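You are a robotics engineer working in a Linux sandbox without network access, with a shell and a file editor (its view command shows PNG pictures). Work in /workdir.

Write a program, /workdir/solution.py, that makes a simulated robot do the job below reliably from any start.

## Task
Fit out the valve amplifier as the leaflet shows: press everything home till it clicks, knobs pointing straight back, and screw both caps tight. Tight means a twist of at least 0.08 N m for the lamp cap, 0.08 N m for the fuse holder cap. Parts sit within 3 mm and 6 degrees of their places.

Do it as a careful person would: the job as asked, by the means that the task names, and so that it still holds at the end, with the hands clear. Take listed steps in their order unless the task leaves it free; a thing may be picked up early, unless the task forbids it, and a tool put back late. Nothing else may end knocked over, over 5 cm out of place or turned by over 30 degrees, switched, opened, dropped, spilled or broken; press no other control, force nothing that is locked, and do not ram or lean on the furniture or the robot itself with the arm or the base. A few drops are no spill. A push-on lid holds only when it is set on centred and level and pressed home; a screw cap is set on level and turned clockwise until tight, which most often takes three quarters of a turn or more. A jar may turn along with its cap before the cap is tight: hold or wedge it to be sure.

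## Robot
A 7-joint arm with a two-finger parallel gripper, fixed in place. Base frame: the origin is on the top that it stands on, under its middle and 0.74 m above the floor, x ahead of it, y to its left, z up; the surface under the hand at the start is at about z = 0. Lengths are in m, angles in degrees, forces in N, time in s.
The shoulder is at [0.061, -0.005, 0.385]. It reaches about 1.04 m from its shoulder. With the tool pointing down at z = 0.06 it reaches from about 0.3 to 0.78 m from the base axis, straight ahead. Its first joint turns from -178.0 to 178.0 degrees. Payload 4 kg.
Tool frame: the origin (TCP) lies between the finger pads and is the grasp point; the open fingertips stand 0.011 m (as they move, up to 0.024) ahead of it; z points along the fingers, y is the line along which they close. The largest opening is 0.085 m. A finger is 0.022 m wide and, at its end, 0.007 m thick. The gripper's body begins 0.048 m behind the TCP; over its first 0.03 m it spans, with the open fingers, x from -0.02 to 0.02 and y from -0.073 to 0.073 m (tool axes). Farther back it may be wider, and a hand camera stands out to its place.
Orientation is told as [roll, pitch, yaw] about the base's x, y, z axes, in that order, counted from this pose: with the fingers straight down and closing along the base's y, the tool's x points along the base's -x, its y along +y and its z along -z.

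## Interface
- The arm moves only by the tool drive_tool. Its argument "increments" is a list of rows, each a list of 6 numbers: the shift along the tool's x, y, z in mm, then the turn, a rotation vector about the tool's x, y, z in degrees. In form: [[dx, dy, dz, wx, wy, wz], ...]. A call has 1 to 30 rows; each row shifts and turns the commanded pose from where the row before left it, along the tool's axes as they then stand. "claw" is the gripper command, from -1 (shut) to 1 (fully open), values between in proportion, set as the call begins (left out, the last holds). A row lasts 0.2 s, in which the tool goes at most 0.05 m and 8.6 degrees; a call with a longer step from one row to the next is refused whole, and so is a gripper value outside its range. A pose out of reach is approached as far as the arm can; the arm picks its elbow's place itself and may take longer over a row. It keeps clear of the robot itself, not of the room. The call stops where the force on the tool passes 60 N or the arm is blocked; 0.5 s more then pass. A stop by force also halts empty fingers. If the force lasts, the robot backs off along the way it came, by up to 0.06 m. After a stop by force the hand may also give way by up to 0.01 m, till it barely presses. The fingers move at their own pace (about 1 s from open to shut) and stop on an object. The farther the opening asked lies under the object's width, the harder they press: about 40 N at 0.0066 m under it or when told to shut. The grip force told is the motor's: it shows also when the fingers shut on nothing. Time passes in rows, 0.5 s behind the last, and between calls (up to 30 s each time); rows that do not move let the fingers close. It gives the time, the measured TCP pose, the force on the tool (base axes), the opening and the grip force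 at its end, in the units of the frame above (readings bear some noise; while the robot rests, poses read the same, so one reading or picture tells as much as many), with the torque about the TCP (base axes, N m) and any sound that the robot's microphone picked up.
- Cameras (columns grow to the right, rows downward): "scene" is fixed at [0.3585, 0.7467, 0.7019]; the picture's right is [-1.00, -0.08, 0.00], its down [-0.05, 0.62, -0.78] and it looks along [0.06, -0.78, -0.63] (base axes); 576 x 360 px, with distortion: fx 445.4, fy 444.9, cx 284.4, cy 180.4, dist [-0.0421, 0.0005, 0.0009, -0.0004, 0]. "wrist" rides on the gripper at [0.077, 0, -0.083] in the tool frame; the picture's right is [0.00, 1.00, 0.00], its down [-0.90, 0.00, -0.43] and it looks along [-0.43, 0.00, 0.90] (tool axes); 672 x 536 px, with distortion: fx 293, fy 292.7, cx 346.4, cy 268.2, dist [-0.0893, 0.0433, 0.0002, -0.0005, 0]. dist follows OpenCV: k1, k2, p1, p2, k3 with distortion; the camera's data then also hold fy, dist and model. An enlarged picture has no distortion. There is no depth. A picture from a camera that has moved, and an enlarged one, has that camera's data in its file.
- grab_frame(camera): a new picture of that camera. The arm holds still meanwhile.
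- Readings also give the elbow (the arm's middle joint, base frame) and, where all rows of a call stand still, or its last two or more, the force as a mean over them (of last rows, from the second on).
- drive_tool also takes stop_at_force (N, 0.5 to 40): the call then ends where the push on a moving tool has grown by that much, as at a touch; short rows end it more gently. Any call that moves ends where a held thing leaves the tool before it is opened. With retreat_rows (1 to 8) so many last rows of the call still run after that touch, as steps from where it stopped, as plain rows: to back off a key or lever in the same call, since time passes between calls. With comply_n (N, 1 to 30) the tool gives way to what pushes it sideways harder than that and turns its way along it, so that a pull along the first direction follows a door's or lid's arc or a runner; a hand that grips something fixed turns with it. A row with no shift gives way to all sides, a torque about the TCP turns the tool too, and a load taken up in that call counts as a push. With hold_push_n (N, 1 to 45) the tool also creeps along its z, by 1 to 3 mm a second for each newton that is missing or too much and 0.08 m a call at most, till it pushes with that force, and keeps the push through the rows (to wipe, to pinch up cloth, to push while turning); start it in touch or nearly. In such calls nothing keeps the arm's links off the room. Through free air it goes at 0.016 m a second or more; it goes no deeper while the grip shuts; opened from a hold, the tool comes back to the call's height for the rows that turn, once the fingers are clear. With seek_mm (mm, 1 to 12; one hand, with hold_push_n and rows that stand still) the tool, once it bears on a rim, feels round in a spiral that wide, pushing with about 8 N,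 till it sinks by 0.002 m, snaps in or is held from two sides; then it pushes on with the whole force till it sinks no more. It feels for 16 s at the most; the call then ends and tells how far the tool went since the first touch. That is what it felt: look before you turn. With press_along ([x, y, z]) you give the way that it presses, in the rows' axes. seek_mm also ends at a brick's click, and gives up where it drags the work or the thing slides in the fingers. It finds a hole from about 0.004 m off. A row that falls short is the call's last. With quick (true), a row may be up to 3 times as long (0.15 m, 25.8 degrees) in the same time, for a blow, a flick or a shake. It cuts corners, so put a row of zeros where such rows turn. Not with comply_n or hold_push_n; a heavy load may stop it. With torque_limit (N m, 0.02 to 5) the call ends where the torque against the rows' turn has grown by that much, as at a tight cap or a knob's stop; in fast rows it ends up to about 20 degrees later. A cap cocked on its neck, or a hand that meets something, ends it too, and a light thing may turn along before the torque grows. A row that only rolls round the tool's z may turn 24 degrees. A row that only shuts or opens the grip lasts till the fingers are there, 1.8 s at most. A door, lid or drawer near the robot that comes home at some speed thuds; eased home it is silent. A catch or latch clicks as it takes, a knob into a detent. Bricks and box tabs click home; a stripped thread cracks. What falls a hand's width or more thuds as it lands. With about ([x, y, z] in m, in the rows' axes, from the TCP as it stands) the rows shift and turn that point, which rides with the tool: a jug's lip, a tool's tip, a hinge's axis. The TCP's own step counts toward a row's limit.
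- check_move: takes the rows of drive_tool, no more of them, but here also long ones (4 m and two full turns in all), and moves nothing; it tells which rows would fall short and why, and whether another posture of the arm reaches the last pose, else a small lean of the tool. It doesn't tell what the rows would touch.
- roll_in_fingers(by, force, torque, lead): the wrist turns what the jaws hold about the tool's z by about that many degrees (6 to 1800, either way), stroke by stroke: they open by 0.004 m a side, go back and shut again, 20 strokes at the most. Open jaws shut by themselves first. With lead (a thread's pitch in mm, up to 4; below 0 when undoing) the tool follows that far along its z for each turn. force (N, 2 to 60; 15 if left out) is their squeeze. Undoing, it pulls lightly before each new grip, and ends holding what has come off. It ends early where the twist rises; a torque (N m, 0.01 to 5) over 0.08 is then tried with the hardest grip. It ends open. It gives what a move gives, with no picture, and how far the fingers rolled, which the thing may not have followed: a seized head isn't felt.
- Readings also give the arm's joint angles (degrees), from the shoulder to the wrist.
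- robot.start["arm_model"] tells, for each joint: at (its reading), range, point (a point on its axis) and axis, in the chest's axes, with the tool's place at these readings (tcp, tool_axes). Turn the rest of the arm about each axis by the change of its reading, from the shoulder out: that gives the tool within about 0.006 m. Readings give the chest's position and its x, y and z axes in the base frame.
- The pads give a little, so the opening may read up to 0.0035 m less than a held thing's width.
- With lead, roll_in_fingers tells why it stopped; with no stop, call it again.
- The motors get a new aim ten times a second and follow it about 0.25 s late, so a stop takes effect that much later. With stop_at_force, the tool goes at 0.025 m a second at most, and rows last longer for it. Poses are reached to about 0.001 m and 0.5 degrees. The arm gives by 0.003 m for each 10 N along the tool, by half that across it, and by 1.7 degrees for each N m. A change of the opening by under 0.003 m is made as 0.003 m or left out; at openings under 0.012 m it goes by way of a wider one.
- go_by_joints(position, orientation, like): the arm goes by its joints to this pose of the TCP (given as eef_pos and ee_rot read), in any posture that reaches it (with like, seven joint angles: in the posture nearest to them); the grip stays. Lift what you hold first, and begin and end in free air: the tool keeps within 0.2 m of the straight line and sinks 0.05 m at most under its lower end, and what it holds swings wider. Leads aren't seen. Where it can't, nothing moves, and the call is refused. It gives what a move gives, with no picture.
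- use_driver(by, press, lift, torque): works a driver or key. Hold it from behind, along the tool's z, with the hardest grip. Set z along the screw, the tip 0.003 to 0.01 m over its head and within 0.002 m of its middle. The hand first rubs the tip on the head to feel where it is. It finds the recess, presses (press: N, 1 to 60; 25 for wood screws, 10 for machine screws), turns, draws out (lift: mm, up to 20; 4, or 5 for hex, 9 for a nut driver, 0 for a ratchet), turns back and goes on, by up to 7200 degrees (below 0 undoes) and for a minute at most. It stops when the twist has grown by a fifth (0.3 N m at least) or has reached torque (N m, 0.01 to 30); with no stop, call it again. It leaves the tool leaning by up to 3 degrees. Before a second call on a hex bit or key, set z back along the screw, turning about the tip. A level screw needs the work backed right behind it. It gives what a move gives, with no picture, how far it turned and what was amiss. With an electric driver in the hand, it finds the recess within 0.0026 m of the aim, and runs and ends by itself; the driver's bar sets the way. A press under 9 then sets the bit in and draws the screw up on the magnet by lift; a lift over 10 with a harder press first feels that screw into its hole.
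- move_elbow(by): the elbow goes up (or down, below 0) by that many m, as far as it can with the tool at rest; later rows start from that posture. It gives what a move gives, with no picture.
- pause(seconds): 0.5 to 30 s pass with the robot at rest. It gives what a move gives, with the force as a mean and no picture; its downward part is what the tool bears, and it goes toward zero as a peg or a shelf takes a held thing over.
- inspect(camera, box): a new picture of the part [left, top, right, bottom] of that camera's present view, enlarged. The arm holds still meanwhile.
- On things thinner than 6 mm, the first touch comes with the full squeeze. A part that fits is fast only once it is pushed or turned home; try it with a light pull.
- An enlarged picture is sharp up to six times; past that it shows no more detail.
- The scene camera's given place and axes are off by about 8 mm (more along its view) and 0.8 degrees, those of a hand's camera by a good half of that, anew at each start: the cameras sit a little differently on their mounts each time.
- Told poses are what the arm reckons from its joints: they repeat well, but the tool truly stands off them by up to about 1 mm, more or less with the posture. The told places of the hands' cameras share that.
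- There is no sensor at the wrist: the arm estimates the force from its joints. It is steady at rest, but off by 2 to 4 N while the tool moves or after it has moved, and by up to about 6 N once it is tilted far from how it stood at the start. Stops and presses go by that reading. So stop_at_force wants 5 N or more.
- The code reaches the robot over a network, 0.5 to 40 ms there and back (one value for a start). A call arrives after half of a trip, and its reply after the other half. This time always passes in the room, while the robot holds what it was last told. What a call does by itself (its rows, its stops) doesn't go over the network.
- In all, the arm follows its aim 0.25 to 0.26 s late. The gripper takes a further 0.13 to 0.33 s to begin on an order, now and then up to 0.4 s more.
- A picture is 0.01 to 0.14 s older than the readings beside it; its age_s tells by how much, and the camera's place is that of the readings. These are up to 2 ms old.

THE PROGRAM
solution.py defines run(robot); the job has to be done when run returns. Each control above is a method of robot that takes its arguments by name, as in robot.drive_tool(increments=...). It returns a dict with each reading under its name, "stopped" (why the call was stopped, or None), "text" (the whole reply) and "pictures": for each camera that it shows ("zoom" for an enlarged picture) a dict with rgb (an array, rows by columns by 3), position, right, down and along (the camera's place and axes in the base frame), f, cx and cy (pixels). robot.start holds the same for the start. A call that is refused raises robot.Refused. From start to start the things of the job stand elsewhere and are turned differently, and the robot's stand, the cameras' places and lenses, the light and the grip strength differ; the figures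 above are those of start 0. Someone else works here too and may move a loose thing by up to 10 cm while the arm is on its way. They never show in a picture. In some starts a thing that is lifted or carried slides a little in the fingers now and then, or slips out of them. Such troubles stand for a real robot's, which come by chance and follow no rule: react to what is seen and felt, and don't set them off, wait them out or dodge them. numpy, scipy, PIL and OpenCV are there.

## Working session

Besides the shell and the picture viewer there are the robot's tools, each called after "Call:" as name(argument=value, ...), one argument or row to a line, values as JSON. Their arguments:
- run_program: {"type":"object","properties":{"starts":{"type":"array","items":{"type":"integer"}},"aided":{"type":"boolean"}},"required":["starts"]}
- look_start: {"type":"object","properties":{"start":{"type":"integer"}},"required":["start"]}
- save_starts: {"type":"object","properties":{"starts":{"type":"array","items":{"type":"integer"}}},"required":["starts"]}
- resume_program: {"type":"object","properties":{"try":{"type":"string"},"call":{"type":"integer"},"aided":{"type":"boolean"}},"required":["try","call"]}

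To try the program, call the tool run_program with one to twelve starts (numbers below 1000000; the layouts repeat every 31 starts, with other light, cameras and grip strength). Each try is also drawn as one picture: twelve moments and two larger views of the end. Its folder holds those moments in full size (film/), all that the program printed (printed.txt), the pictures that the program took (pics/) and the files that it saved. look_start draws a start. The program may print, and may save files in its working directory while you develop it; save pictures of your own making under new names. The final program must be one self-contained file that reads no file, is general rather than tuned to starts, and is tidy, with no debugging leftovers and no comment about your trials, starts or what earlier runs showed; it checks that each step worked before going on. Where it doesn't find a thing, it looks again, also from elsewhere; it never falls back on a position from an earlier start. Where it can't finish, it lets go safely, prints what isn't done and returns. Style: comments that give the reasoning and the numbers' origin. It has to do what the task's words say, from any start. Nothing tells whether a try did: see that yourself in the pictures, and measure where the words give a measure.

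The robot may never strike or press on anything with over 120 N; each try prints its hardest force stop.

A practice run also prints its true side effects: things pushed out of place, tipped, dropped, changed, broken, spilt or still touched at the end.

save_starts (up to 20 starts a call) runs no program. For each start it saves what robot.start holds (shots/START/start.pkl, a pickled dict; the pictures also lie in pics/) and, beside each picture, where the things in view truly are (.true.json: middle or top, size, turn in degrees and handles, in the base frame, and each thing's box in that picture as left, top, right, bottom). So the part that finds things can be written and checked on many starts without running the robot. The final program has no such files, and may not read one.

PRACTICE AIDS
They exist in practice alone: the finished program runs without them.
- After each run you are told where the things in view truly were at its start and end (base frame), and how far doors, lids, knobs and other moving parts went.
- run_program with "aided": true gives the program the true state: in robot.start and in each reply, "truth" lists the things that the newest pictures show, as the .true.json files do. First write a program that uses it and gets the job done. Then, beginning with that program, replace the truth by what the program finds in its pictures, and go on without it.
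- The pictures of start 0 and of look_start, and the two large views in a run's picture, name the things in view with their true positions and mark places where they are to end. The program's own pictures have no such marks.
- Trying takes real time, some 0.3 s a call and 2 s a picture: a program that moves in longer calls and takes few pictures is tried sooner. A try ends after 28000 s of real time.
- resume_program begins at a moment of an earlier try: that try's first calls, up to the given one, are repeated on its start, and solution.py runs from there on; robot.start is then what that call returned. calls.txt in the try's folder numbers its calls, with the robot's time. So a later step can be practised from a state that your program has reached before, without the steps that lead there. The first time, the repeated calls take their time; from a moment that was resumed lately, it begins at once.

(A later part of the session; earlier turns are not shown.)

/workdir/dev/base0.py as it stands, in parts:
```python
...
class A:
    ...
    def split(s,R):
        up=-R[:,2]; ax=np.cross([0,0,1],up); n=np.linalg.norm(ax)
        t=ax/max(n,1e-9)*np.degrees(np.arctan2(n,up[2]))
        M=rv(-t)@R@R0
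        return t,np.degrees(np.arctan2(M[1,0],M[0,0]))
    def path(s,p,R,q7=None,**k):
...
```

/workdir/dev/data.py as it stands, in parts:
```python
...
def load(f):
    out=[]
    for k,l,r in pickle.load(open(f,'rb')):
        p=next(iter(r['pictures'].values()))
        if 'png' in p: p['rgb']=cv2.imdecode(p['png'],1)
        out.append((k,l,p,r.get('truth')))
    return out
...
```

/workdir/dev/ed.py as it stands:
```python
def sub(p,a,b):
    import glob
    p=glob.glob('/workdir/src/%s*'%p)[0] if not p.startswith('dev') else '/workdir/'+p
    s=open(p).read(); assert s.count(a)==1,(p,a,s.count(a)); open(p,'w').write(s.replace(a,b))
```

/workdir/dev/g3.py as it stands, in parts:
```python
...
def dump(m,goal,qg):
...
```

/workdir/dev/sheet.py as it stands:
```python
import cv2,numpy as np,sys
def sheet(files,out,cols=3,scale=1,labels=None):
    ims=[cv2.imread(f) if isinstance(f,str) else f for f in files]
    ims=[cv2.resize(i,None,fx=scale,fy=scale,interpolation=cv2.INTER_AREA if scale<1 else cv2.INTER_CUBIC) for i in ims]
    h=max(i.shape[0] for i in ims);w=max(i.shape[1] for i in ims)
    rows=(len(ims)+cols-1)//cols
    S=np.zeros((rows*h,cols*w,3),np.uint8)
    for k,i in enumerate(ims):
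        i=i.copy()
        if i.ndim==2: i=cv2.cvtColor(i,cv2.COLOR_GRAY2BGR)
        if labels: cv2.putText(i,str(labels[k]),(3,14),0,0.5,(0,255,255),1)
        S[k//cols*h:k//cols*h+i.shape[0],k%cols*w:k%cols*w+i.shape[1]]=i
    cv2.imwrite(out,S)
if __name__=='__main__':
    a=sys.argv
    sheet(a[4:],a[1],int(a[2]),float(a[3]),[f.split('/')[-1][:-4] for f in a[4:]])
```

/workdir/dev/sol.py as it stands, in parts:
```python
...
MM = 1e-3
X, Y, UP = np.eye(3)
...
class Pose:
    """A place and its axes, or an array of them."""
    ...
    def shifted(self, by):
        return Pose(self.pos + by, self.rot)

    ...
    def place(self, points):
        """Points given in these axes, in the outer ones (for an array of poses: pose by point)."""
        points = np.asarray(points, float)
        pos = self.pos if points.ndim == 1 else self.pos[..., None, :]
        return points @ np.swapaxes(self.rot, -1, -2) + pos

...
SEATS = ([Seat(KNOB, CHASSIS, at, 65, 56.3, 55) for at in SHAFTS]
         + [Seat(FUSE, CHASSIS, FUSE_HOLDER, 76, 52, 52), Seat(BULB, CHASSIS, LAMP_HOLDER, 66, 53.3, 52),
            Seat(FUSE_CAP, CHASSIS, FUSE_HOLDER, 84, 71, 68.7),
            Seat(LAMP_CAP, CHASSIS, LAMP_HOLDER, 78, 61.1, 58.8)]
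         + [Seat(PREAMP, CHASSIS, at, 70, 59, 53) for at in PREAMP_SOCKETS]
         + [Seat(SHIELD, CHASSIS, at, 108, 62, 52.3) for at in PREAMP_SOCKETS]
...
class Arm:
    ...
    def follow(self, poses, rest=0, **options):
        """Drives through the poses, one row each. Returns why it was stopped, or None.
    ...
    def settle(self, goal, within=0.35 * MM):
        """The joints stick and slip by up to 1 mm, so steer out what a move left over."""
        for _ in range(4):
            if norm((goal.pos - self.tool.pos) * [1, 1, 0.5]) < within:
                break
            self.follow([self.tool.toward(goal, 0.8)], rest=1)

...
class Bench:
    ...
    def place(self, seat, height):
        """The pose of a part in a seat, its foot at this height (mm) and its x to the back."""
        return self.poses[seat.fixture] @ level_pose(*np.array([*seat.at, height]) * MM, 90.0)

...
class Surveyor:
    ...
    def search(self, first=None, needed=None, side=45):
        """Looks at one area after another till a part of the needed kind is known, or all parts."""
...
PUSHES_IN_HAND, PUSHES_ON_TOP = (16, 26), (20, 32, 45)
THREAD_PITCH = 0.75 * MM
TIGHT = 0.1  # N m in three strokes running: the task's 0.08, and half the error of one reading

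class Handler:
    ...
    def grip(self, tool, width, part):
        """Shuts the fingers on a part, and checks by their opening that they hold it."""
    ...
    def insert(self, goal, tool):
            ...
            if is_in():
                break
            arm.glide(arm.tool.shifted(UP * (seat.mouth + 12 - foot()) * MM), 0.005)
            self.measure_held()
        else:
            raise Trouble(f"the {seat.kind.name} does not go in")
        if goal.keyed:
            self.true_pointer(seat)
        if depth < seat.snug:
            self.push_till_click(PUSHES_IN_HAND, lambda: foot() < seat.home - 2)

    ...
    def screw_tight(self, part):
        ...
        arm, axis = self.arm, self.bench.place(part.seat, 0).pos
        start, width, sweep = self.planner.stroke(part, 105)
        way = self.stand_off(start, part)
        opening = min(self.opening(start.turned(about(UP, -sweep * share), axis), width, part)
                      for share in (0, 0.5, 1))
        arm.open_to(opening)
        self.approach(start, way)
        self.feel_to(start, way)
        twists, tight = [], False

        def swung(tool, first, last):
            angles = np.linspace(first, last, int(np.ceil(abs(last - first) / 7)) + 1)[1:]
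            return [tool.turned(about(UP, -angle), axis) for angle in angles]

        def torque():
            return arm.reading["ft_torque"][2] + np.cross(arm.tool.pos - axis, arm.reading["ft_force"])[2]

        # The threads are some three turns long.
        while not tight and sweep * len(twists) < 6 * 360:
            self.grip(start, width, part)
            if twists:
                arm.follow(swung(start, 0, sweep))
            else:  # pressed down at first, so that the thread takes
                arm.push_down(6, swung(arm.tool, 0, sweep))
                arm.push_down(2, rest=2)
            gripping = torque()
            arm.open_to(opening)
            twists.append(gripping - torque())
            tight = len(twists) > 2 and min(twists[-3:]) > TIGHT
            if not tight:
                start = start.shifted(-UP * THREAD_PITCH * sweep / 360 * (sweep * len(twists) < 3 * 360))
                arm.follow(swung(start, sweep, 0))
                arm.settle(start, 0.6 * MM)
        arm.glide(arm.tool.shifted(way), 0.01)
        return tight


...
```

```bash
cd /workdir; awk '$1>=743 && $1<=770' runs/028_start49/log.txt | cut -c1-170; awk '$1>=1434 && $1<=1494' runs/028_start50/log.txt | cut -c1-110 | tail -22; python3 dev/rn.py 4 0.45 28:49 751 770 28:50 1433 1494
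```

```text
743 drive incre=2 t 1155.7 [234.8, -91.7, 115.6] [0, -16, 155] F [0.1, 0.6, 0.8] Tz 0.08 w 22.9 40 q [-32, 36, -6, 137, 10, 23, -9]  
744 drive incre=2 t 1156.6 [233.4, -91.0, 110.3] [0, -16, 155] F [-0.9, 0.3, 2.0] Tz -0.07 w 22.9 41 q [-32, 37, -6, 138, 10, 21, -9]  
745 drive incre=7 stop_=7.0 t 1158.8 [233.9, -91.5, 90.9] [0, -16, 155] F [0.3, -2.6, 2.5] Tz 0.23 w 22.9 41 q [-30, 41, -4, 138, 11, 16, -10]  stopped in row 7: the forc
746 drive incre=4 hold_=16 t 1160.1 [233.9, -91.5, 90.9] [0, -16, 155] F [0.7, -2.5, 14.5] Tz 0.2 w 22.9 41 q [-30, 41, -4, 138, 11, 17, -10]  
747 drive incre=4 hold_=26 t 1161.4 [233.9, -91.5, 90.4] [0, -16, 155] F [1.9, -2.1, 24.6] Tz 0.19 w 22.9 41 q [-30, 41, -4, 138, 11, 17, -10]  
748 drive incre=3 hold_=3 t 1162.6 [233.9, -91.5, 90.5] [0, -16, 155] F [1.4, -2.4, 2.1] Tz 0.21 w 22.9 41 q [-30, 41, -4, 138, 11, 17, -10]  
749 drive incre=1 claw=-0.18 t 1163.7 [233.8, -91.5, 90.5] [0, -16, 155] F [1.2, -2.0, 1.7] Tz 0.21 w 34.8 0 q [-30, 41, -4, 138, 11, 17, -10]  
750 drive incre=5 t 1165.2 [234.7, -90.9, 135.4] [0, -15, 155] F [0.2, -0.5, 1.5] Tz 0.07 w 34.8 0 q [-32, 32, -7, 137, 9, 26, -8]  
751 inspect
752 drive incre=1 claw=-0.18 t 1166.9 [234.8, -90.9, 135.5] [0, -16, 155] F [0.7, 0.2, 0.8] Tz 0.07 w 34.8 0 q [-32, 32, -7, 137, 9, 27, -8]  
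753 drive incre=8 t 1169.0 [231.9, -84.6, 137.2] [0, -23, -160] F [0.6, -0.4, 2.9] Tz 0.03 w 34.8 0 q [-15, 35, -8, 136, 28, 33, 1]  
754 drive incre=7 stop_=7.0 t 1171.0 [231.4, -84.8, 105.6] [0, -22, -160] F [0.7, 1.3, 1.7] Tz 0.31 w 34.8 0 q [-13, 40, -4, 137, 32, 26, -3]  
755 drive incre=2 stop_=7.0 t 1171.9 [231.4, -84.8, 99.1] [0, -22, -160] F [0.3, -1.8, 3.7] Tz 0.11 w 34.8 0 q [-12, 42, -3, 137, 32, 24, -3]  
756 drive incre=2 stop_=7.0 t 1172.8 [231.4, -84.8, 94.6] [0, -22, -160] F [-0.9, -0.3, 2.1] Tz 0.12 w 34.8 0 q [-11, 43, -3, 137, 33, 23, -4]  
757 drive incre=1 claw=-0.76 t 1174.1 [231.6, -85.0, 94.6] [0, -22, -160] F [-0.3, -1.4, 3.1] Tz 0.11 w 22.4 40 q [-11, 43, -3, 137, 33, 23, -4]  
758 drive incre=15 hold_=6 t 1177.6 [226.0, -94.1, 93.9] [0, -22, 95] F [1.7, -3.5, 6.0] Tz 0.48 w 22.0 41 q [-59, 44, -12, 139, -17, 17, -18]  
759 drive incre=2 hold_=2 t 1178.5 [226.0, -94.1, 93.9] [0, -22, 95] F [2.0, -3.5, 3.0] Tz 0.46 w 22.0 41 q [-59, 44, -12, 139, -17, 17, -18]  
760 drive incre=1 claw=-0.18 t 1179.6 [225.6, -93.3, 93.7] [0, -22, 95] F [0.9, 0.1, 1.6] Tz 0.11 w 35.2 0 q [-59, 44, -12, 139, -17, 17, -18]  
761 drive incre=15 t 1183.2 [231.7, -84.8, 94.7] [0, -22, -160] F [-1.2, -0.4, 1.6] Tz 0.24 w 35.2 0 q [-10, 42, -1, 137, 31, 23, -1]  
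762 drive incre=1 claw=-0.76 t 1184.5 [231.9, -85.3, 94.8] [0, -22, -160] F [-1.1, -2.7, 1.7] Tz 0.29 w 22.9 41 q [-10, 42, -1, 137, 31, 23, -2]  
763 drive incre=15 t 1188.0 [225.9, -94.3, 94.2] [0, -22, 95] F [3.3, -2.0, 2.2] Tz 0.45 w 22.9 41 q [-59, 44, -11, 139, -17, 17, -18]  
764 drive incre=1 claw=-0.18 t 1189.1 [224.5, -92.4, 94.0] [0, -22, 95] F [0.9, -0.1, 1.0] Tz 0.27 w 34.8 0 q [-59, 44, -12, 139, -18, 17, -18]  
765 drive incre=15 t 1192.6 [231.8, -84.6, 93.4] [-1, -22, -159] F [-0.3, 0.0, 1.8] Tz 0.22 w 34.8 0 q [-11, 43, -2, 137, 30, 23, 0]  
766 drive incre=1 claw=-0.76 t 1194.1 [231.9, -85.0, 93.5] [-1, -22, -159] F [0.7, -2.6, 3.4] Tz 0.16 w 22.4 41 q [-11, 43, -1, 137, 30, 23, 0]  
767 drive incre=15 t 1197.6 [225.8, -93.8, 93.2] [0, -22, 95] F [1.8, -1.2, 0.6] Tz 0.03 w 22.4 41 q [-59, 44, -11, 140, -18, 16, -17]  
768 drive incre=1 claw=-0.18 t 1198.7 [224.9, -93.3, 94.6] [0, -22, 95] F [-1.4, -0.1, 1.7] Tz -0.12 w 35.2 0 q [-59, 43, -11, 139, -18, 17, -17]  
769 drive incre=5 t 1200.2 [225.0, -93.5, 136.7] [0, -22, 95] F [1.3, 0.1, 1.9] Tz 0.04 w 35.2 0 q [-58, 34, -10, 139, -17, 26, -19]  
770 inspect
1473 drive incre=11 t 2237.6 [196.1, -66.8, 89.8] [0, 22, -59] F [5.4, 1.2, -0.8] Tz 0.19 w 22.7 45 q [-56, 46
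1474 drive incre=1 claw=-0.18 t 2238.7 [195.0, -67.0, 89.8] [0, 22, -60] F [0.2, 0.5, 1.0] Tz 0.11 w 34.9 0 q 
1475 drive incre=11 t 2241.4 [202.8, -51.7, 90.8] [0, 22, 15] F [0.2, 1.3, 0.6] Tz -0.15 w 34.9 0 q [-18, 46, 
1476 drive incre=2 t 2242.3 [202.2, -52.0, 90.1] [0, 23, 15] F [-1.2, -0.3, 1.1] Tz 0.03 w 34.9 0 q [-18, 46, 
1477 drive incre=1 claw=-0.76 t 2243.8 [202.2, -51.8, 90.1] [0, 23, 15] F [-0.9, 0.4, 1.2] Tz 0.07 w 22.4 44 q
1478 drive incre=11 t 2246.5 [196.0, -66.7, 90.1] [0, 22, -60] F [1.8, 3.0, -0.1] Tz 0.11 w 22.4 44 q [-57, 46
1479 drive incre=1 claw=-0.18 t 2247.7 [196.2, -67.8, 91.0] [0, 22, -60] F [1.1, 0.4, -0.1] Tz 0.18 w 35.2 0 q
1480 drive incre=11 t 2250.4 [202.0, -51.5, 90.2] [0, 22, 15] F [0.0, 1.0, 1.8] Tz 0.01 w 35.2 0 q [-18, 46, -
1481 drive incre=1 claw=-0.76 t 2251.7 [202.2, -51.8, 90.2] [0, 22, 15] F [0.3, -0.8, 2.1] Tz 0.07 w 22.7 43 q
1482 drive incre=11 t 2254.4 [195.9, -66.7, 90.0] [0, 22, -60] F [3.6, 1.6, 1.2] Tz 0.16 w 22.7 44 q [-56, 46,
1483 drive incre=1 claw=-0.18 t 2255.5 [195.9, -66.7, 89.9] [0, 22, -60] F [-0.6, 0.2, 0.2] Tz -0.1 w 34.9 0 q
1484 drive incre=11 t 2258.2 [202.4, -52.0, 89.8] [0, 22, 16] F [-0.5, 1.1, 0.7] Tz -0.12 w 34.9 0 q [-18, 46,
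1485 drive incre=1 claw=-0.76 t 2259.8 [202.4, -51.8, 89.8] [0, 22, 16] F [-0.1, 1.5, 1.1] Tz -0.09 w 22.1 44 
1486 drive incre=11 t 2262.5 [196.0, -66.9, 89.7] [0, 22, -60] F [2.7, 3.6, 0.7] Tz 0.15 w 22.1 44 q [-56, 46,
1487 drive incre=1 claw=-0.18 t 2263.6 [195.3, -68.1, 90.6] [0, 22, -60] F [1.1, 0.6, -0.4] Tz 0.03 w 35.2 0 q
1488 drive incre=11 t 2266.3 [202.4, -51.3, 89.6] [0, 22, 15] F [-0.9, 0.5, 1.3] Tz 0.11 w 35.2 0 q [-17, 46, 
1489 drive incre=2 t 2267.2 [202.3, -52.2, 89.3] [0, 22, 15] F [-0.5, -1.0, 0.2] Tz 0.06 w 35.2 0 q [-18, 46, 
1490 drive incre=1 claw=-0.76 t 2268.6 [202.3, -51.9, 89.4] [0, 22, 15] F [-0.2, 1.5, 0.7] Tz -0.04 w 22.7 44 
1491 drive incre=11 t 2271.3 [196.0, -67.0, 89.5] [0, 22, -60] F [2.7, 2.6, 0.6] Tz 0.09 w 22.7 44 q [-56, 46,
1492 drive incre=1 claw=-0.18 t 2272.4 [196.3, -66.8, 90.4] [0, 22, -60] F [2.1, 1.3, -0.2] Tz -0.03 w 34.9 0 
1493 drive incre=5 t 2273.9 [195.6, -67.2, 135.0] [0, 22, -60] F [0.9, 0.5, 0.7] Tz 0.11 w 34.9 0 q [-62, 38, 
1494 inspect
```

View /workdir/view/a.png

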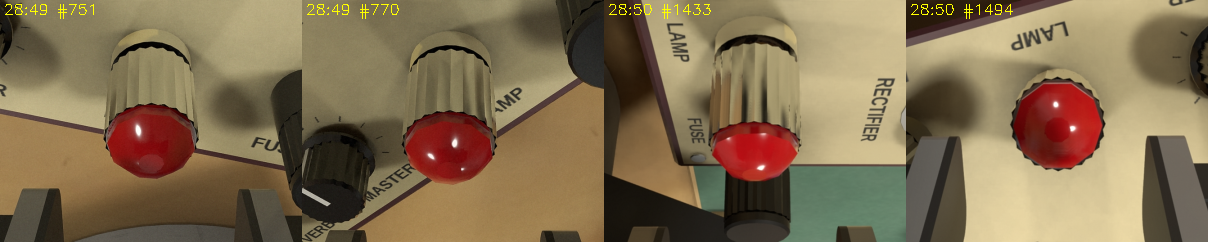

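```bash
cd /workdir/dev; cat > c1.py <<'E'
import glob,re,numpy as np,pickle,sys
from rn import *
rows=[]
for d in sorted(glob.glob('/workdir/runs/%s_*/'%(sys.argv[1] if len(sys.argv)>1 else '02[4678]'))):
    if not os.path.exists(d+'end.pkl'): continue
    name='%d:%s'%(int(d.split('/')[-2][:3]),d.split('start')[-1][:-1]); st=pickle.load(open(d+'end.pkl','rb')); ch=Pose(*st['poses']['chassis'])
    on=False
    for l in open(d+'log.txt'):
        if '# == seat' in l: seat=SEATS[int(l.split()[3])]
        if '#  stroke' in l: on=True; tilt,sweep=map(int,re.findall(r'\d+',l)); R=[]; continue
        if on and '#  screwed' in l:
            on=False; axis=ch.place([*np.array(seat.at)*MM,0]); tw=[];tz=[];yw=[]
            for a,b in zip(R,R[1:]):
                if a[3]>20 and b[3]<10:
                    T=lambda r:r[2]+np.cross(r[0]-axis,r[1])[2]
                    tw.append(T(a)-T(b)); tz.append(T(a))
            rows.append((name,seat.kind.name,tilt,sweep,tw,tz))
        m=re.search(r't [\d.]+ (\[.*?\]) (\[.*?\]) F (\[.*?\]) Tz (\S+) w (\S+) (\S+)',l)
        if on and m: R.append((np.array(eval(m[1]))*MM,np.array(eval(m[3])),float(m[4]),float(m[6])))
pickle.dump(rows,open('c1.pkl','wb'))
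for n,k,t,s,tw,tz in rows: print(n,k[:4],'t%d s%d'%(t,s),s*len(tw),' '.join('%d'%(x*100) for x in tw))
E
python3 c1.py
```

```text
24:11 fuse t23 s105 1365 7 4 15 22 -3 14 -5 7 14 0 39 26 30
24:11 lamp t22 s105 1365 1 11 2 24 27 6 -6 1 -3 1 35 25 20
24:12 fuse t30 s105 1890 -1 0 -1 5 4 15 0 10 4 1 43 35 35 23 9 26 19 22
24:12 lamp t22 s75 1275 -1 5 0 1 -22 3 3 0 -3 10 12 3 0 -5 26 23 11
24:14 fuse t30 s105 1155 1 -19 -3 2 2 13 3 1 -9 12 39
24:14 lamp t22 s90 1260 1 1 -1 0 -3 3 -2 0 7 0 2 19 23 30
24:2 fuse t22 s90 1260 0 2 4 5 -19 -1 9 2 17 29 -3 14 33 22
24:2 lamp t22 s105 1470 0 5 9 -3 -6 10 3 2 -6 2 9 26 22 23
24:28 fuse t23 s90 1260 -2 0 -21 5 -15 -23 6 3 -13 7 8 22 32 29
24:28 lamp t22 s105 1365 -1 0 -2 -1 6 0 1 -2 -1 2 28 24 22
24:3 fuse t23 s105 1260 2 2 14 5 -1 6 0 -1 0 12 14 35
24:3 lamp t22 s105 1365 0 10 0 -2 0 8 -3 -3 -1 8 28 21 19
24:7 fuse t22 s105 1365 7 -11 27 14 1 -11 4 0 -12 -14 13 24 28
24:7 lamp t22 s105 1365 1 -4 0 -2 -2 -2 4 2 1 2 30 31 29
24:8 fuse t23 s90 1260 0 -9 -3 -8 0 2 4 0 0 11 1 32 14 27
24:8 lamp t22 s105 1365 1 0 1 1 -1 6 4 4 0 1 27 27 27
26:12 fuse t30 s105 1365 -1 1 0 0 8 -1 2 1 2 2 18 25 18
26:12 lamp t22 s75 1275 -2 -2 10 10 0 -11 1 -16 5 6 -2 -2 9 -2 15 19 24
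26:15 fuse t22 s105 1365 -3 15 0 -12 -6 -2 2 0 3 5 27 29 25
26:15 lamp t22 s105 1365 7 4 16 2 -1 -2 -3 -11 5 1 22 21 52
26:18 fuse t22 s105 2100 3 0 8 0 7 4 8 2 0 -8 1 12 7 0 11 8 -2 19 12 10
26:18 lamp t22 s105 1365 -5 0 0 0 1 5 0 -6 2 0 18 15 15
26:19 fuse t30 s105 1680 7 2 0 11 -12 6 6 -22 10 -12 38 40 -11 43 61 29
26:19 lamp t37 s75 1275 5 0 0 29 4 0 5 3 1 0 -1 0 2 0 26 30 46
26:20 fuse t23 s90 1350 12 11 -2 18 12 2 5 18 -1 16 11 4 25 33 38
26:20 lamp t22 s105 1365 -2 0 -2 17 0 4 2 2 5 -2 22 28 21
26:28 fuse t23 s90 1350 10 6 6 -21 18 4 -6 2 0 -12 0 7 34 42 20
26:28 lamp t22 s105 1365 0 -1 4 -2 1 4 -4 1 4 6 18 24 21
26:7 fuse t22 s105 1575 0 4 2 0 -11 0 0 0 -10 10 26 6 29 17 35
26:7 lamp t22 s105 1365 1 -1 -5 -3 17 0 -1 6 3 0 24 24 30
27:16 fuse t22 s90 1350 23 5 -1 -3 8 -1 -19 0 -12 9 5 4 29 31 25
27:16 lamp t22 s105 1365 8 12 0 2 12 -5 0 5 1 -4 24 20 38
27:21 fuse t22 s90 1260 -5 13 -2 0 22 6 3 28 -1 -5 0 18 37 24
27:21 lamp t22 s105 1365 0 0 0 6 -1 4 -1 0 0 -10 23 18 24
27:23 fuse t22 s105 1365 0 5 0 0 0 2 0 0 11 0 22 30 30
27:23 lamp t22 s90 1260 0 9 0 -4 0 -9 0 -7 8 -1 2 10 24 24
27:24 fuse t22 s105 1260 0 1 6 11 -2 8 21 3 6 9 26 31
27:24 lamp t22 s105 1365 -3 9 1 -3 -2 3 2 1 2 8 26 25 24
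27:27 fuse t22 s105 1260 6 5 -1 0 -8 9 25 -4 -2 11 37 31
27:27 lamp t15 s105 1365 -5 0 -8 10 13 0 -4 1 1 5 18 44 22
27:29 fuse t23 s90 1440 0 -1 4 -9 -3 3 1 -7 7 -12 0 13 2 36 26 37
27:29 lamp t22 s105 1365 -2 -14 -2 4 15 3 -1 -2 -1 1 24 11 26
27:30 fuse t22 s105 1260 -2 5 -6 -4 -7 3 0 -32 -6 16 28 32
27:30 lamp t15 s105 1365 0 1 7 -2 0 1 6 1 19 0 36 23 38
27:47 fuse t23 s90 1530 -15 2 -4 6 -5 4 20 -7 0 0 -14 34 23 0 27 21 39
27:47 lamp t22 s105 1365 5 1 -8 9 -2 8 0 0 3 0 27 21 20
28:33 fuse t22 s90 1350 -7 1 14 0 0 -2 -6 5 -14 0 16 7 18 39 23
28:33 lamp t22 s105 1365 3 2 -1 1 1 0 -1 3 -3 -2 18 44 20
28:35 fuse t22 s105 1365 -20 -2 -1 0 4 -7 13 8 -16 0 40 31 20
28:35 lamp t22 s105 1365 -10 -2 -8 0 0 -2 1 2 -5 0 26 33 22
28:37 fuse t22 s105 1365 8 6 -11 -3 1 -12 1 0 -2 6 32 33 29
28:37 lamp t23 s105 1365 12 3 -1 -3 0 0 0 0 0 0 14 20 14
28:40 fuse t31 s105 1260 1 5 8 1 7 -14 -1 0 -2 10 44 66
28:40 lamp t22 s75 1275 18 9 0 20 -2 -1 -1 0 -1 -4 -1 -1 8 1 40 30 32
28:44 fuse t23 s90 1260 15 5 -8 3 12 21 2 -1 6 -4 -4 30 23 23
28:49 fuse t22 s105 1365 3 9 13 0 3 8 0 9 9 -13 48 61 28
28:49 lamp t22 s105 315 36 20 17
28:50 fuse t30 s105 1155 0 -3 5 22 12 -1 2 4 16 24 44
28:50 lamp t22 s75 900 0 -16 19 -13 9 0 3 14 -4 31 15 13
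28:58 fuse t22 s105 1575 0 -1 2 1 0 3 1 1 1 1 26 9 17 27 23
28:58 lamp t15 s105 1365 2 -5 1 0 -3 2 2 -9 -5 0 21 21 28
```

```bash
cd /workdir; awk '/# == seat 8/,/# == seat 9/' runs/026_start18/log.txt | cut -c1-135 | sed -n '1,12p;22,34p;66,90p'
```

```text
   # == seat 8 fuse cap
   # PLAN fuse cap (70 -181 18) up1 c0.6 a22 h9 tilt23 -> seat cpu0
392 drive incre=1 claw=-0.27 t 593.1 [231.0, -90.8, 148.2] [0, -15, 150] F [2.4, 2.0, -0.7] Tz 0.19 w 30.9 0 q [-28, 29, 0, 138, -1, 28
393 drive incre=7 t 595.0 [70.4, -180.7, 109.2] [0, -23, 111] F [2.1, 2.1, 0.8] Tz 0.06 w 30.9 0 q [-72, 40, 10, 135, -4, 28, 16]  
394 drive incre=1 t 595.8 [70.8, -181.9, 79.5] [1, -23, 110] F [1.3, 2.0, 1.6] Tz 0.1 w 30.9 0 q [-72, 46, 10, 135, -5, 22, 16]  
395 inspect
   #  glance fuse cap 91/68 d (0.8 -0.6 -0.0) a0.1 z8.2   
396 drive incre=6 stop_=7.0 t 597.6 [70.4, -181.8, 52.6] [1, -22, 110] F [1.3, 1.6, 2.2] Tz 0.18 w 30.9 0 q [-74, 51, 8, 135, -6, 17, 1
397 drive incre=2 stop_=7.0 t 598.5 [71.1, -181.6, 44.7] [1, -23, 111] F [1.8, 1.6, 2.0] Tz 0.23 w 30.9 0 q [-73, 52, 8, 134, -6, 16, 1
398 drive incre=2 stop_=7.0 t 599.4 [70.2, -182.2, 39.9] [1, -23, 110] F [2.0, 1.4, 1.7] Tz 0.18 w 30.9 0 q [-74, 53, 8, 134, -6, 15, 1
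399 drive incre=1 claw=-0.81 t 600.9 [70.6, -181.9, 39.9] [1, -23, 110] F [1.5, 1.3, 1.7] Tz 0.2 w 20.7 46 q [-74, 53, 8, 134, -6, 15, 
   #  grip w20.7/21.0 f46 off (-0.0 0.1 0.1)
407 drive incre=4 hold_=16 t 609.4 [195.9, -123.6, 103.4] [0, -21, 140] F [2.3, 0.6, 17.4] Tz 0.17 w 20.4 46 q [-40, 40, 3, 136, -3, 26
408 drive incre=4 hold_=26 t 610.7 [195.9, -123.6, 103.2] [0, -21, 140] F [2.2, 0.4, 26.1] Tz 0.17 w 20.4 46 q [-40, 40, 3, 135, -3, 26
409 drive incre=3 hold_=3 t 611.8 [195.9, -123.6, 103.2] [0, -21, 140] F [2.3, 1.2, 2.7] Tz 0.18 w 20.4 46 q [-39, 40, 3, 136, -3, 25, 
   #  inserted foot (0.1 -0.1 71.3) clicks 0
410 drive incre=1 claw=-0.22 t 612.9 [195.6, -123.5, 101.8] [0, -21, 140] F [1.8, 1.2, 0.0] Tz 0.12 w 33.3 0 q [-40, 40, 3, 136, -3, 25
411 drive incre=5 t 614.4 [196.4, -123.7, 143.8] [0, -21, 140] F [1.9, 0.6, -0.4] Tz -0.03 w 33.3 0 q [-39, 32, 4, 135, -2, 34, 4]  
412 inspect
   #  glance fuse cap 94/69 d (0.1 -0.1 -0.1) a0.7 z70.6   
   #  stroke tilt22 sweep105
413 drive incre=1 claw=-0.22 t 615.9 [196.0, -123.3, 143.4] [0, -21, 140] F [1.8, 0.9, -0.1] Tz -0.03 w 33.3 0 q [-39, 33, 4, 135, -2, 
414 drive incre=8 t 618.1 [208.0, -122.9, 136.5] [0, -23, -175] F [0.3, -0.7, -0.7] Tz 0.07 w 33.3 0 q [-22, 34, 2, 136, 18, 31, 12]  
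415 drive incre=6 stop_=7.0 t 619.8 [207.9, -123.0, 108.2] [-1, -22, -175] F [0.7, 0.7, 0.6] Tz 0.21 w 33.3 0 q [-21, 40, 3, 137, 20, 2
416 drive incre=2 stop_=7.0 t 620.7 [207.9, -121.8, 100.7] [-1, -22, -175] F [1.5, 1.1, 0.5] Tz 0.18 w 33.3 0 q [-21, 41, 4, 137, 20, 2
448 drive incre=1 claw=-0.81 t 690.1 [207.5, -122.4, 95.1] [-1, -22, -174] F [2.2, 0.9, 0.6] Tz -0.09 w 20.7 45 q [-20, 42, 5, 137, 18,
449 drive incre=15 t 693.7 [193.5, -135.3, 94.7] [-1, -23, 80] F [0.4, 4.7, -0.8] Tz 0.07 w 20.7 46 q [-70, 43, -4, 139, -32, 19, -1]  
450 drive incre=1 claw=-0.22 t 694.8 [193.5, -136.1, 95.5] [-1, -22, 80] F [2.3, 2.3, -1.4] Tz -0.04 w 32.6 0 q [-69, 42, -4, 139, -32,
451 drive incre=15 t 698.3 [208.8, -122.5, 93.9] [0, -22, -175] F [2.0, -0.2, -1.8] Tz -0.07 w 32.6 0 q [-19, 42, 5, 137, 19, 22, 11]  
452 drive incre=2 t 699.2 [207.4, -122.6, 95.2] [-1, -22, -175] F [2.0, 0.9, -1.3] Tz -0.06 w 32.6 0 q [-20, 42, 5, 137, 18, 22, 11]  
453 drive incre=1 claw=-0.81 t 700.6 [207.3, -122.5, 95.2] [-1, -22, -175] F [1.9, 1.3, -1.2] Tz -0.07 w 20.4 46 q [-20, 42, 5, 137, 18
454 drive incre=15 t 704.1 [193.5, -135.0, 95.0] [0, -22, 80] F [-0.6, 3.5, 0.6] Tz 0.17 w 20.4 46 q [-69, 43, -4, 139, -31, 20, -3]  
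455 drive incre=1 claw=-0.22 t 705.2 [193.7, -135.9, 94.9] [0, -22, 80] F [1.9, 1.4, 0.0] Tz 0.11 w 33.3 0 q [-69, 43, -4, 139, -31, 20
456 drive incre=15 t 708.9 [208.6, -122.4, 94.9] [0, -22, -174] F [1.4, 1.6, -1.4] Tz 0.12 w 33.3 0 q [-19, 42, 6, 137, 18, 22, 12]  
457 drive incre=2 t 709.8 [207.8, -122.5, 95.1] [0, -23, -175] F [2.1, 1.0, -0.9] Tz 0.08 w 33.3 0 q [-19, 42, 6, 137, 17, 22, 12]  
458 drive incre=1 claw=-0.81 t 711.3 [207.9, -122.5, 94.5] [0, -23, -175] F [2.0, 2.5, -0.5] Tz 0.2 w 20.7 46 q [-19, 43, 6, 137, 17, 2
459 drive incre=15 t 714.9 [193.4, -135.5, 94.0] [0, -22, 80] F [2.0, 1.2, -0.8] Tz -0.05 w 20.7 45 q [-69, 43, -3, 139, -32, 20, -2]  
460 drive incre=1 claw=-0.22 t 716.0 [193.2, -135.6, 95.1] [-1, -23, 81] F [2.6, 1.2, -0.9] Tz -0.05 w 32.6 0 q [-70, 43, -4, 139, -32,
461 drive incre=15 t 719.5 [207.9, -122.0, 94.3] [-1, -22, -174] F [1.0, 1.2, -0.2] Tz 0.12 w 32.6 0 q [-19, 42, 6, 137, 17, 22, 13]  
462 drive incre=1 claw=-0.81 t 720.8 [208.4, -122.4, 94.4] [-1, -22, -175] F [1.5, -0.1, 0.0] Tz 0.05 w 20.4 46 q [-19, 42, 6, 136, 17,
463 drive incre=15 t 724.4 [193.5, -135.9, 94.1] [0, -22, 80] F [-1.0, 1.3, -2.5] Tz -0.08 w 20.4 46 q [-70, 43, -4, 139, -31, 19, -3] 
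464 drive incre=1 claw=-0.22 t 725.5 [193.5, -136.1, 95.3] [0, -22, 81] F [0.1, 1.9, -2.6] Tz -0.01 w 33.3 0 q [-69, 42, -4, 139, -31, 
465 drive incre=15 t 729.0 [208.2, -122.7, 93.7] [-1, -22, -175] F [2.2, 2.6, -0.4] Tz 0.06 w 33.3 0 q [-20, 43, 5, 136, 18, 22, 12]  
466 drive incre=1 claw=-0.81 t 730.3 [208.1, -122.5, 93.7] [-1, -22, -175] F [2.1, 3.4, -0.4] Tz 0.07 w 20.7 46 q [-20, 43, 6, 137, 18,
467 drive incre=15 t 734.6 [193.4, -135.9, 93.8] [0, -22, 81] F [3.1, 3.4, -1.8] Tz 0.02 w 20.7 46 q [-69, 43, -4, 139, -32, 19, -2]  
468 drive incre=1 claw=-0.22 t 736.6 [193.3, -135.5, 94.7] [0, -22, 80] F [2.2, 3.1, -1.5] Tz 0.02 w 33.7 0 q [-69, 43, -4, 139, -32, 1
469 drive incre=15 t 740.1 [208.3, -122.7, 94.3] [-1, -22, -174] F [0.8, 1.5, 1.3] Tz -0.02 w 33.7 0 q [-19, 42, 6, 137, 17, 22, 13]  
470 drive incre=1 claw=-0.81 t 741.5 [208.3, -122.3, 94.4] [-1, -22, -174] F [1.0, 3.4, 1.6] Tz -0.01 w 20.7 46 q [-19, 42, 6, 137, 17,
471 drive incre=15 t 745.0 [193.2, -136.3, 93.8] [0, -22, 80] F [2.8, 1.5, -0.5] Tz 0.17 w 20.7 46 q [-70, 43, -4, 139, -31, 19, -3]  
472 drive incre=1 claw=-0.22 t 746.1 [193.2, -136.3, 93.8] [0, -22, 80] F [2.0, 1.6, -0.8] Tz 0.05 w 33.7 0 q [-70, 43, -4, 139, -31, 1
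```

```bash
cd /workdir/dev; grep -l crack ../runs/*/ev.txt; python3 - <<'E'
from ed import sub
sub('80',"THREAD_PITCH = 0.75 * MM\n","THREAD_PITCH, THREAD_ANGLE = 0.75 * MM, 1040  # both caps get tight just short of three turns\n")
sub('80',"""        # The threads are some three turns long.
        while not tight and sweep * len(twists) < 6 * 360:
            self.grip(start, width, part)
            if twists:
""","""        for turned in np.arange(0, 2 * THREAD_ANGLE, sweep):
            self.grip(start, width, part)
            if turned:
""")
sub('80',"""            twists.append(gripping - torque())
            tight = len(twists) > 2 and min(twists[-3:]) > TIGHT
            if not tight:
                start = start.shifted(-UP * THREAD_PITCH * sweep / 360 * (sweep * len(twists) < 3 * 360))
                arm.follow(swung(start, sweep, 0))
                arm.settle(start, 0.6 * MM)
""","""            if turned + sweep / 2 > THREAD_ANGLE:  # any earlier, a twist is a chance reading
                twists.append(gripping - torque())
            else:
                start = start.shifted(-UP * THREAD_PITCH * sweep / 360)
            if tight := len(twists) > 2 and min(twists[-3:]) > TIGHT:
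                break
            arm.follow(swung(start, sweep, 0))
            arm.settle(start, 0.6 * MM)
""")
sub('80',"        twists, tight = [], False\n","        twists = []\n")
sub('80',"        if depth < seat.snug:\n","        if depth < seat.snug - 0.1:\n")
E
cd ..; show(){ awk "/== seat $2 /{f=1} /== seat $(($2+1)) /{f=0} f" runs/028_start$1/ev.txt | grep -v "refit\|sound\|  grip\|trued" | cut -c1-135 | head -${3:-14}; echo; }; for x in "33 7 30" "37 7 10" "40 7 40" "50 7 16"; do show $x; done
```

```text
314 t474 == seat 7 bulb
314 t474 PLAN bulb (197 -207 12) LY-28/87 c12.8 a105 h31 tilt35 -> lay cpu3
319 t486  glance bulb 27/0 d (-0.5 -1.9 -0.0) a5.8 z12.1   FAIL
331 t509  glance3 bulb 25/0 d (-3.3 1.2 2.3) a4.8 z12.1   FAIL
331 t509 TROUBLE the bulb is not where it should be
351 t537 study (197.2 -207.2) missing {'bulb': 1}
367 t570 examine bulb (181 -252 4) LY-19/88 88/85 ok 
367 t570 PLAN bulb (181 -252 4) LY-19/88 c8.5 a90 h12 tilt2 -> lay cpu4
372 t582  glance bulb 90/89 d (-0.2 -0.4 -0.0) a0.0 z4.4   
383 t596  held 95/49 d (-0.2 -0.3 0.3) a0.1  TAKEN 
388 t602  glance bulb 90/78 d (-0.1 0.4 0.2) a1.0 z4.1   
388 t602 PLAN bulb (29 -389 4) LY-61/88 c6.0 a30 h14 tilt58 -> seat cpu1
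392 t608  glance bulb 95/88 d (-0.0 0.1 -0.0) a0.3 z4.1   
401 t626 LETGO bulb (310.3 -30.3 169.8)
402 t627 HEARD thud
403 t628 TROUBLE the part slipped out of the fingers
421 t647 study (317.1 4.1) missing {'bulb': 1}
431 t664 examine bulb (297 11 4) LY-169/88 92/92 ok 
431 t664 PLAN None cpu3
431 t664 PLAN None cpu2
431 t664 PLAN None cpu3
431 t664 TROUBLE the fingers cannot get at the bulb
447 t690 study (297.1 12.0) missing {}
447 t690 PLAN None cpu3
447 t690 PLAN None cpu2
447 t690 PLAN None cpu3
447 t690 TROUBLE the fingers cannot get at the bulb
463 t712 study (297.0 11.8) missing {}
463 t712 PLAN None cpu3
463 t712 PLAN None cpu2

365 t562 == seat 7 bulb
365 t562 PLAN None cpu3
365 t562 PLAN None cpu0
365 t562 PLAN None cpu3
365 t562 TROUBLE the fingers cannot get at the bulb
383 t589 study (258.9 -186.6) missing {}
383 t589 PLAN None cpu2
383 t589 PLAN None cpu0
383 t589 PLAN None cpu3
383 t589 TROUBLE the fingers cannot get at the bulb

362 t541 == seat 7 bulb
362 t541 PLAN bulb (173 -179 8) LY-142/111 c7.0 a45 h12 tilt66 -> seat cpu2
367 t552  glance bulb 89/90 d (0.5 0.2 -0.0) a0.8 z13.2   
375 t565 LETGO bulb (195.4 -67.8 125.4)
376 t566 HEARD thud
377 t568 TROUBLE the part slipped out of the fingers
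398 t591 study (202.6 -68.4) missing {'bulb': 1}
410 t615 examine bulb (155 -44 5) LY-59/86 58/66 ok 
410 t615 PLAN None cpu3
410 t615 PLAN lamp cap (208 -94 23) up0 c4.0 a15 h6 tilt15 -> stand cpu2
415 t632  glance lamp cap 74/42 d (0.6 0.1 0.0) a0.1 z8.4   
423 t642  held 87/32 d (-0.0 0.2 0.4) a0.6  TAKEN 
428 t648  glance lamp cap 85/37 d (-0.6 0.1 0.0) a0.7 z0.6   
428 t648 PLAN bulb (155 -44 5) LY-59/86 c6.4 a37 h17 tilt49 -> seat cpu1
433 t659  glance bulb 94/91 d (0.0 -0.2 -0.0) a0.1 z4.4   
440 t668 TROUBLE the fingers did not get hold of the bulb
454 t681  glance3 bulb 8/0 d (4.1 2.5 -0.1) a5.9 z4.2   FAIL
454 t681 study (155.5 -44.8) missing {'bulb': 1}
463 t694 examine bulb (147 8 5) LY-59/87 83/74 ok 
463 t694 PLAN None cpu3
463 t694 PLAN None cpu0
463 t694 PLAN None cpu3
463 t694 TROUBLE the fingers cannot get at the bulb
481 t732 study (147.8 8.6) missing {}
481 t732 PLAN None cpu3
481 t732 PLAN None cpu0
481 t732 PLAN None cpu2
481 t732 TROUBLE the fingers cannot get at the bulb
494 t750 study (147.5 8.5) missing {}
494 t750 PLAN None cpu2
494 t750 PLAN None cpu0
494 t750 PLAN None cpu2
494 t750 TROUBLE the fingers cannot get at the bulb
506 t767 study (147.5 8.6) missing {}
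506 t767 PLAN None cpu3
506 t767 PLAN None cpu0
506 t767 PLAN None cpu3
506 t767 TROUBLE the fingers cannot get at the bulb
518 t784 study (147.5 8.6) missing {}
518 t784 PLAN None cpu3

358 t528 == seat 7 bulb
358 t528 PLAN bulb (205 -264 9) LY119/59 c7.5 a90 h16 tilt31 -> lay cpu4
362 t536  glance bulb 91/82 d (-1.1 0.1 -0.0) a1.5 z2.6   
373 t552 LETGO bulb (164.8 -351.6 107.2)
374 t553 HEARD thud
375 t554 TROUBLE the part slipped out of the fingers
394 t574 study (157.4 -371.4) missing {'bulb': 1}
411 t596 study (518.8 209.9) missing {'bulb': 1}
424 t620 examine bulb (779 135 13) up0 25/32 NO 
442 t642 study (82.4 -242.6) missing {'bulb': 1}
459 t662 study (319.5 -19.2) missing {'bulb': 1}
468 t679 examine bulb (360 -113 65) LY135/179 22/3 NO 
478 t696 examine bulb (177 -280 21) up0 18/0 NO 
496 t720 study (-101.3 -308.4) missing {'bulb': 1}
515 t747 study (596.1 408.3) missing {'bulb': 1}
536 t783 study (-139.5 -150.6) missing {'bulb': 1}
```

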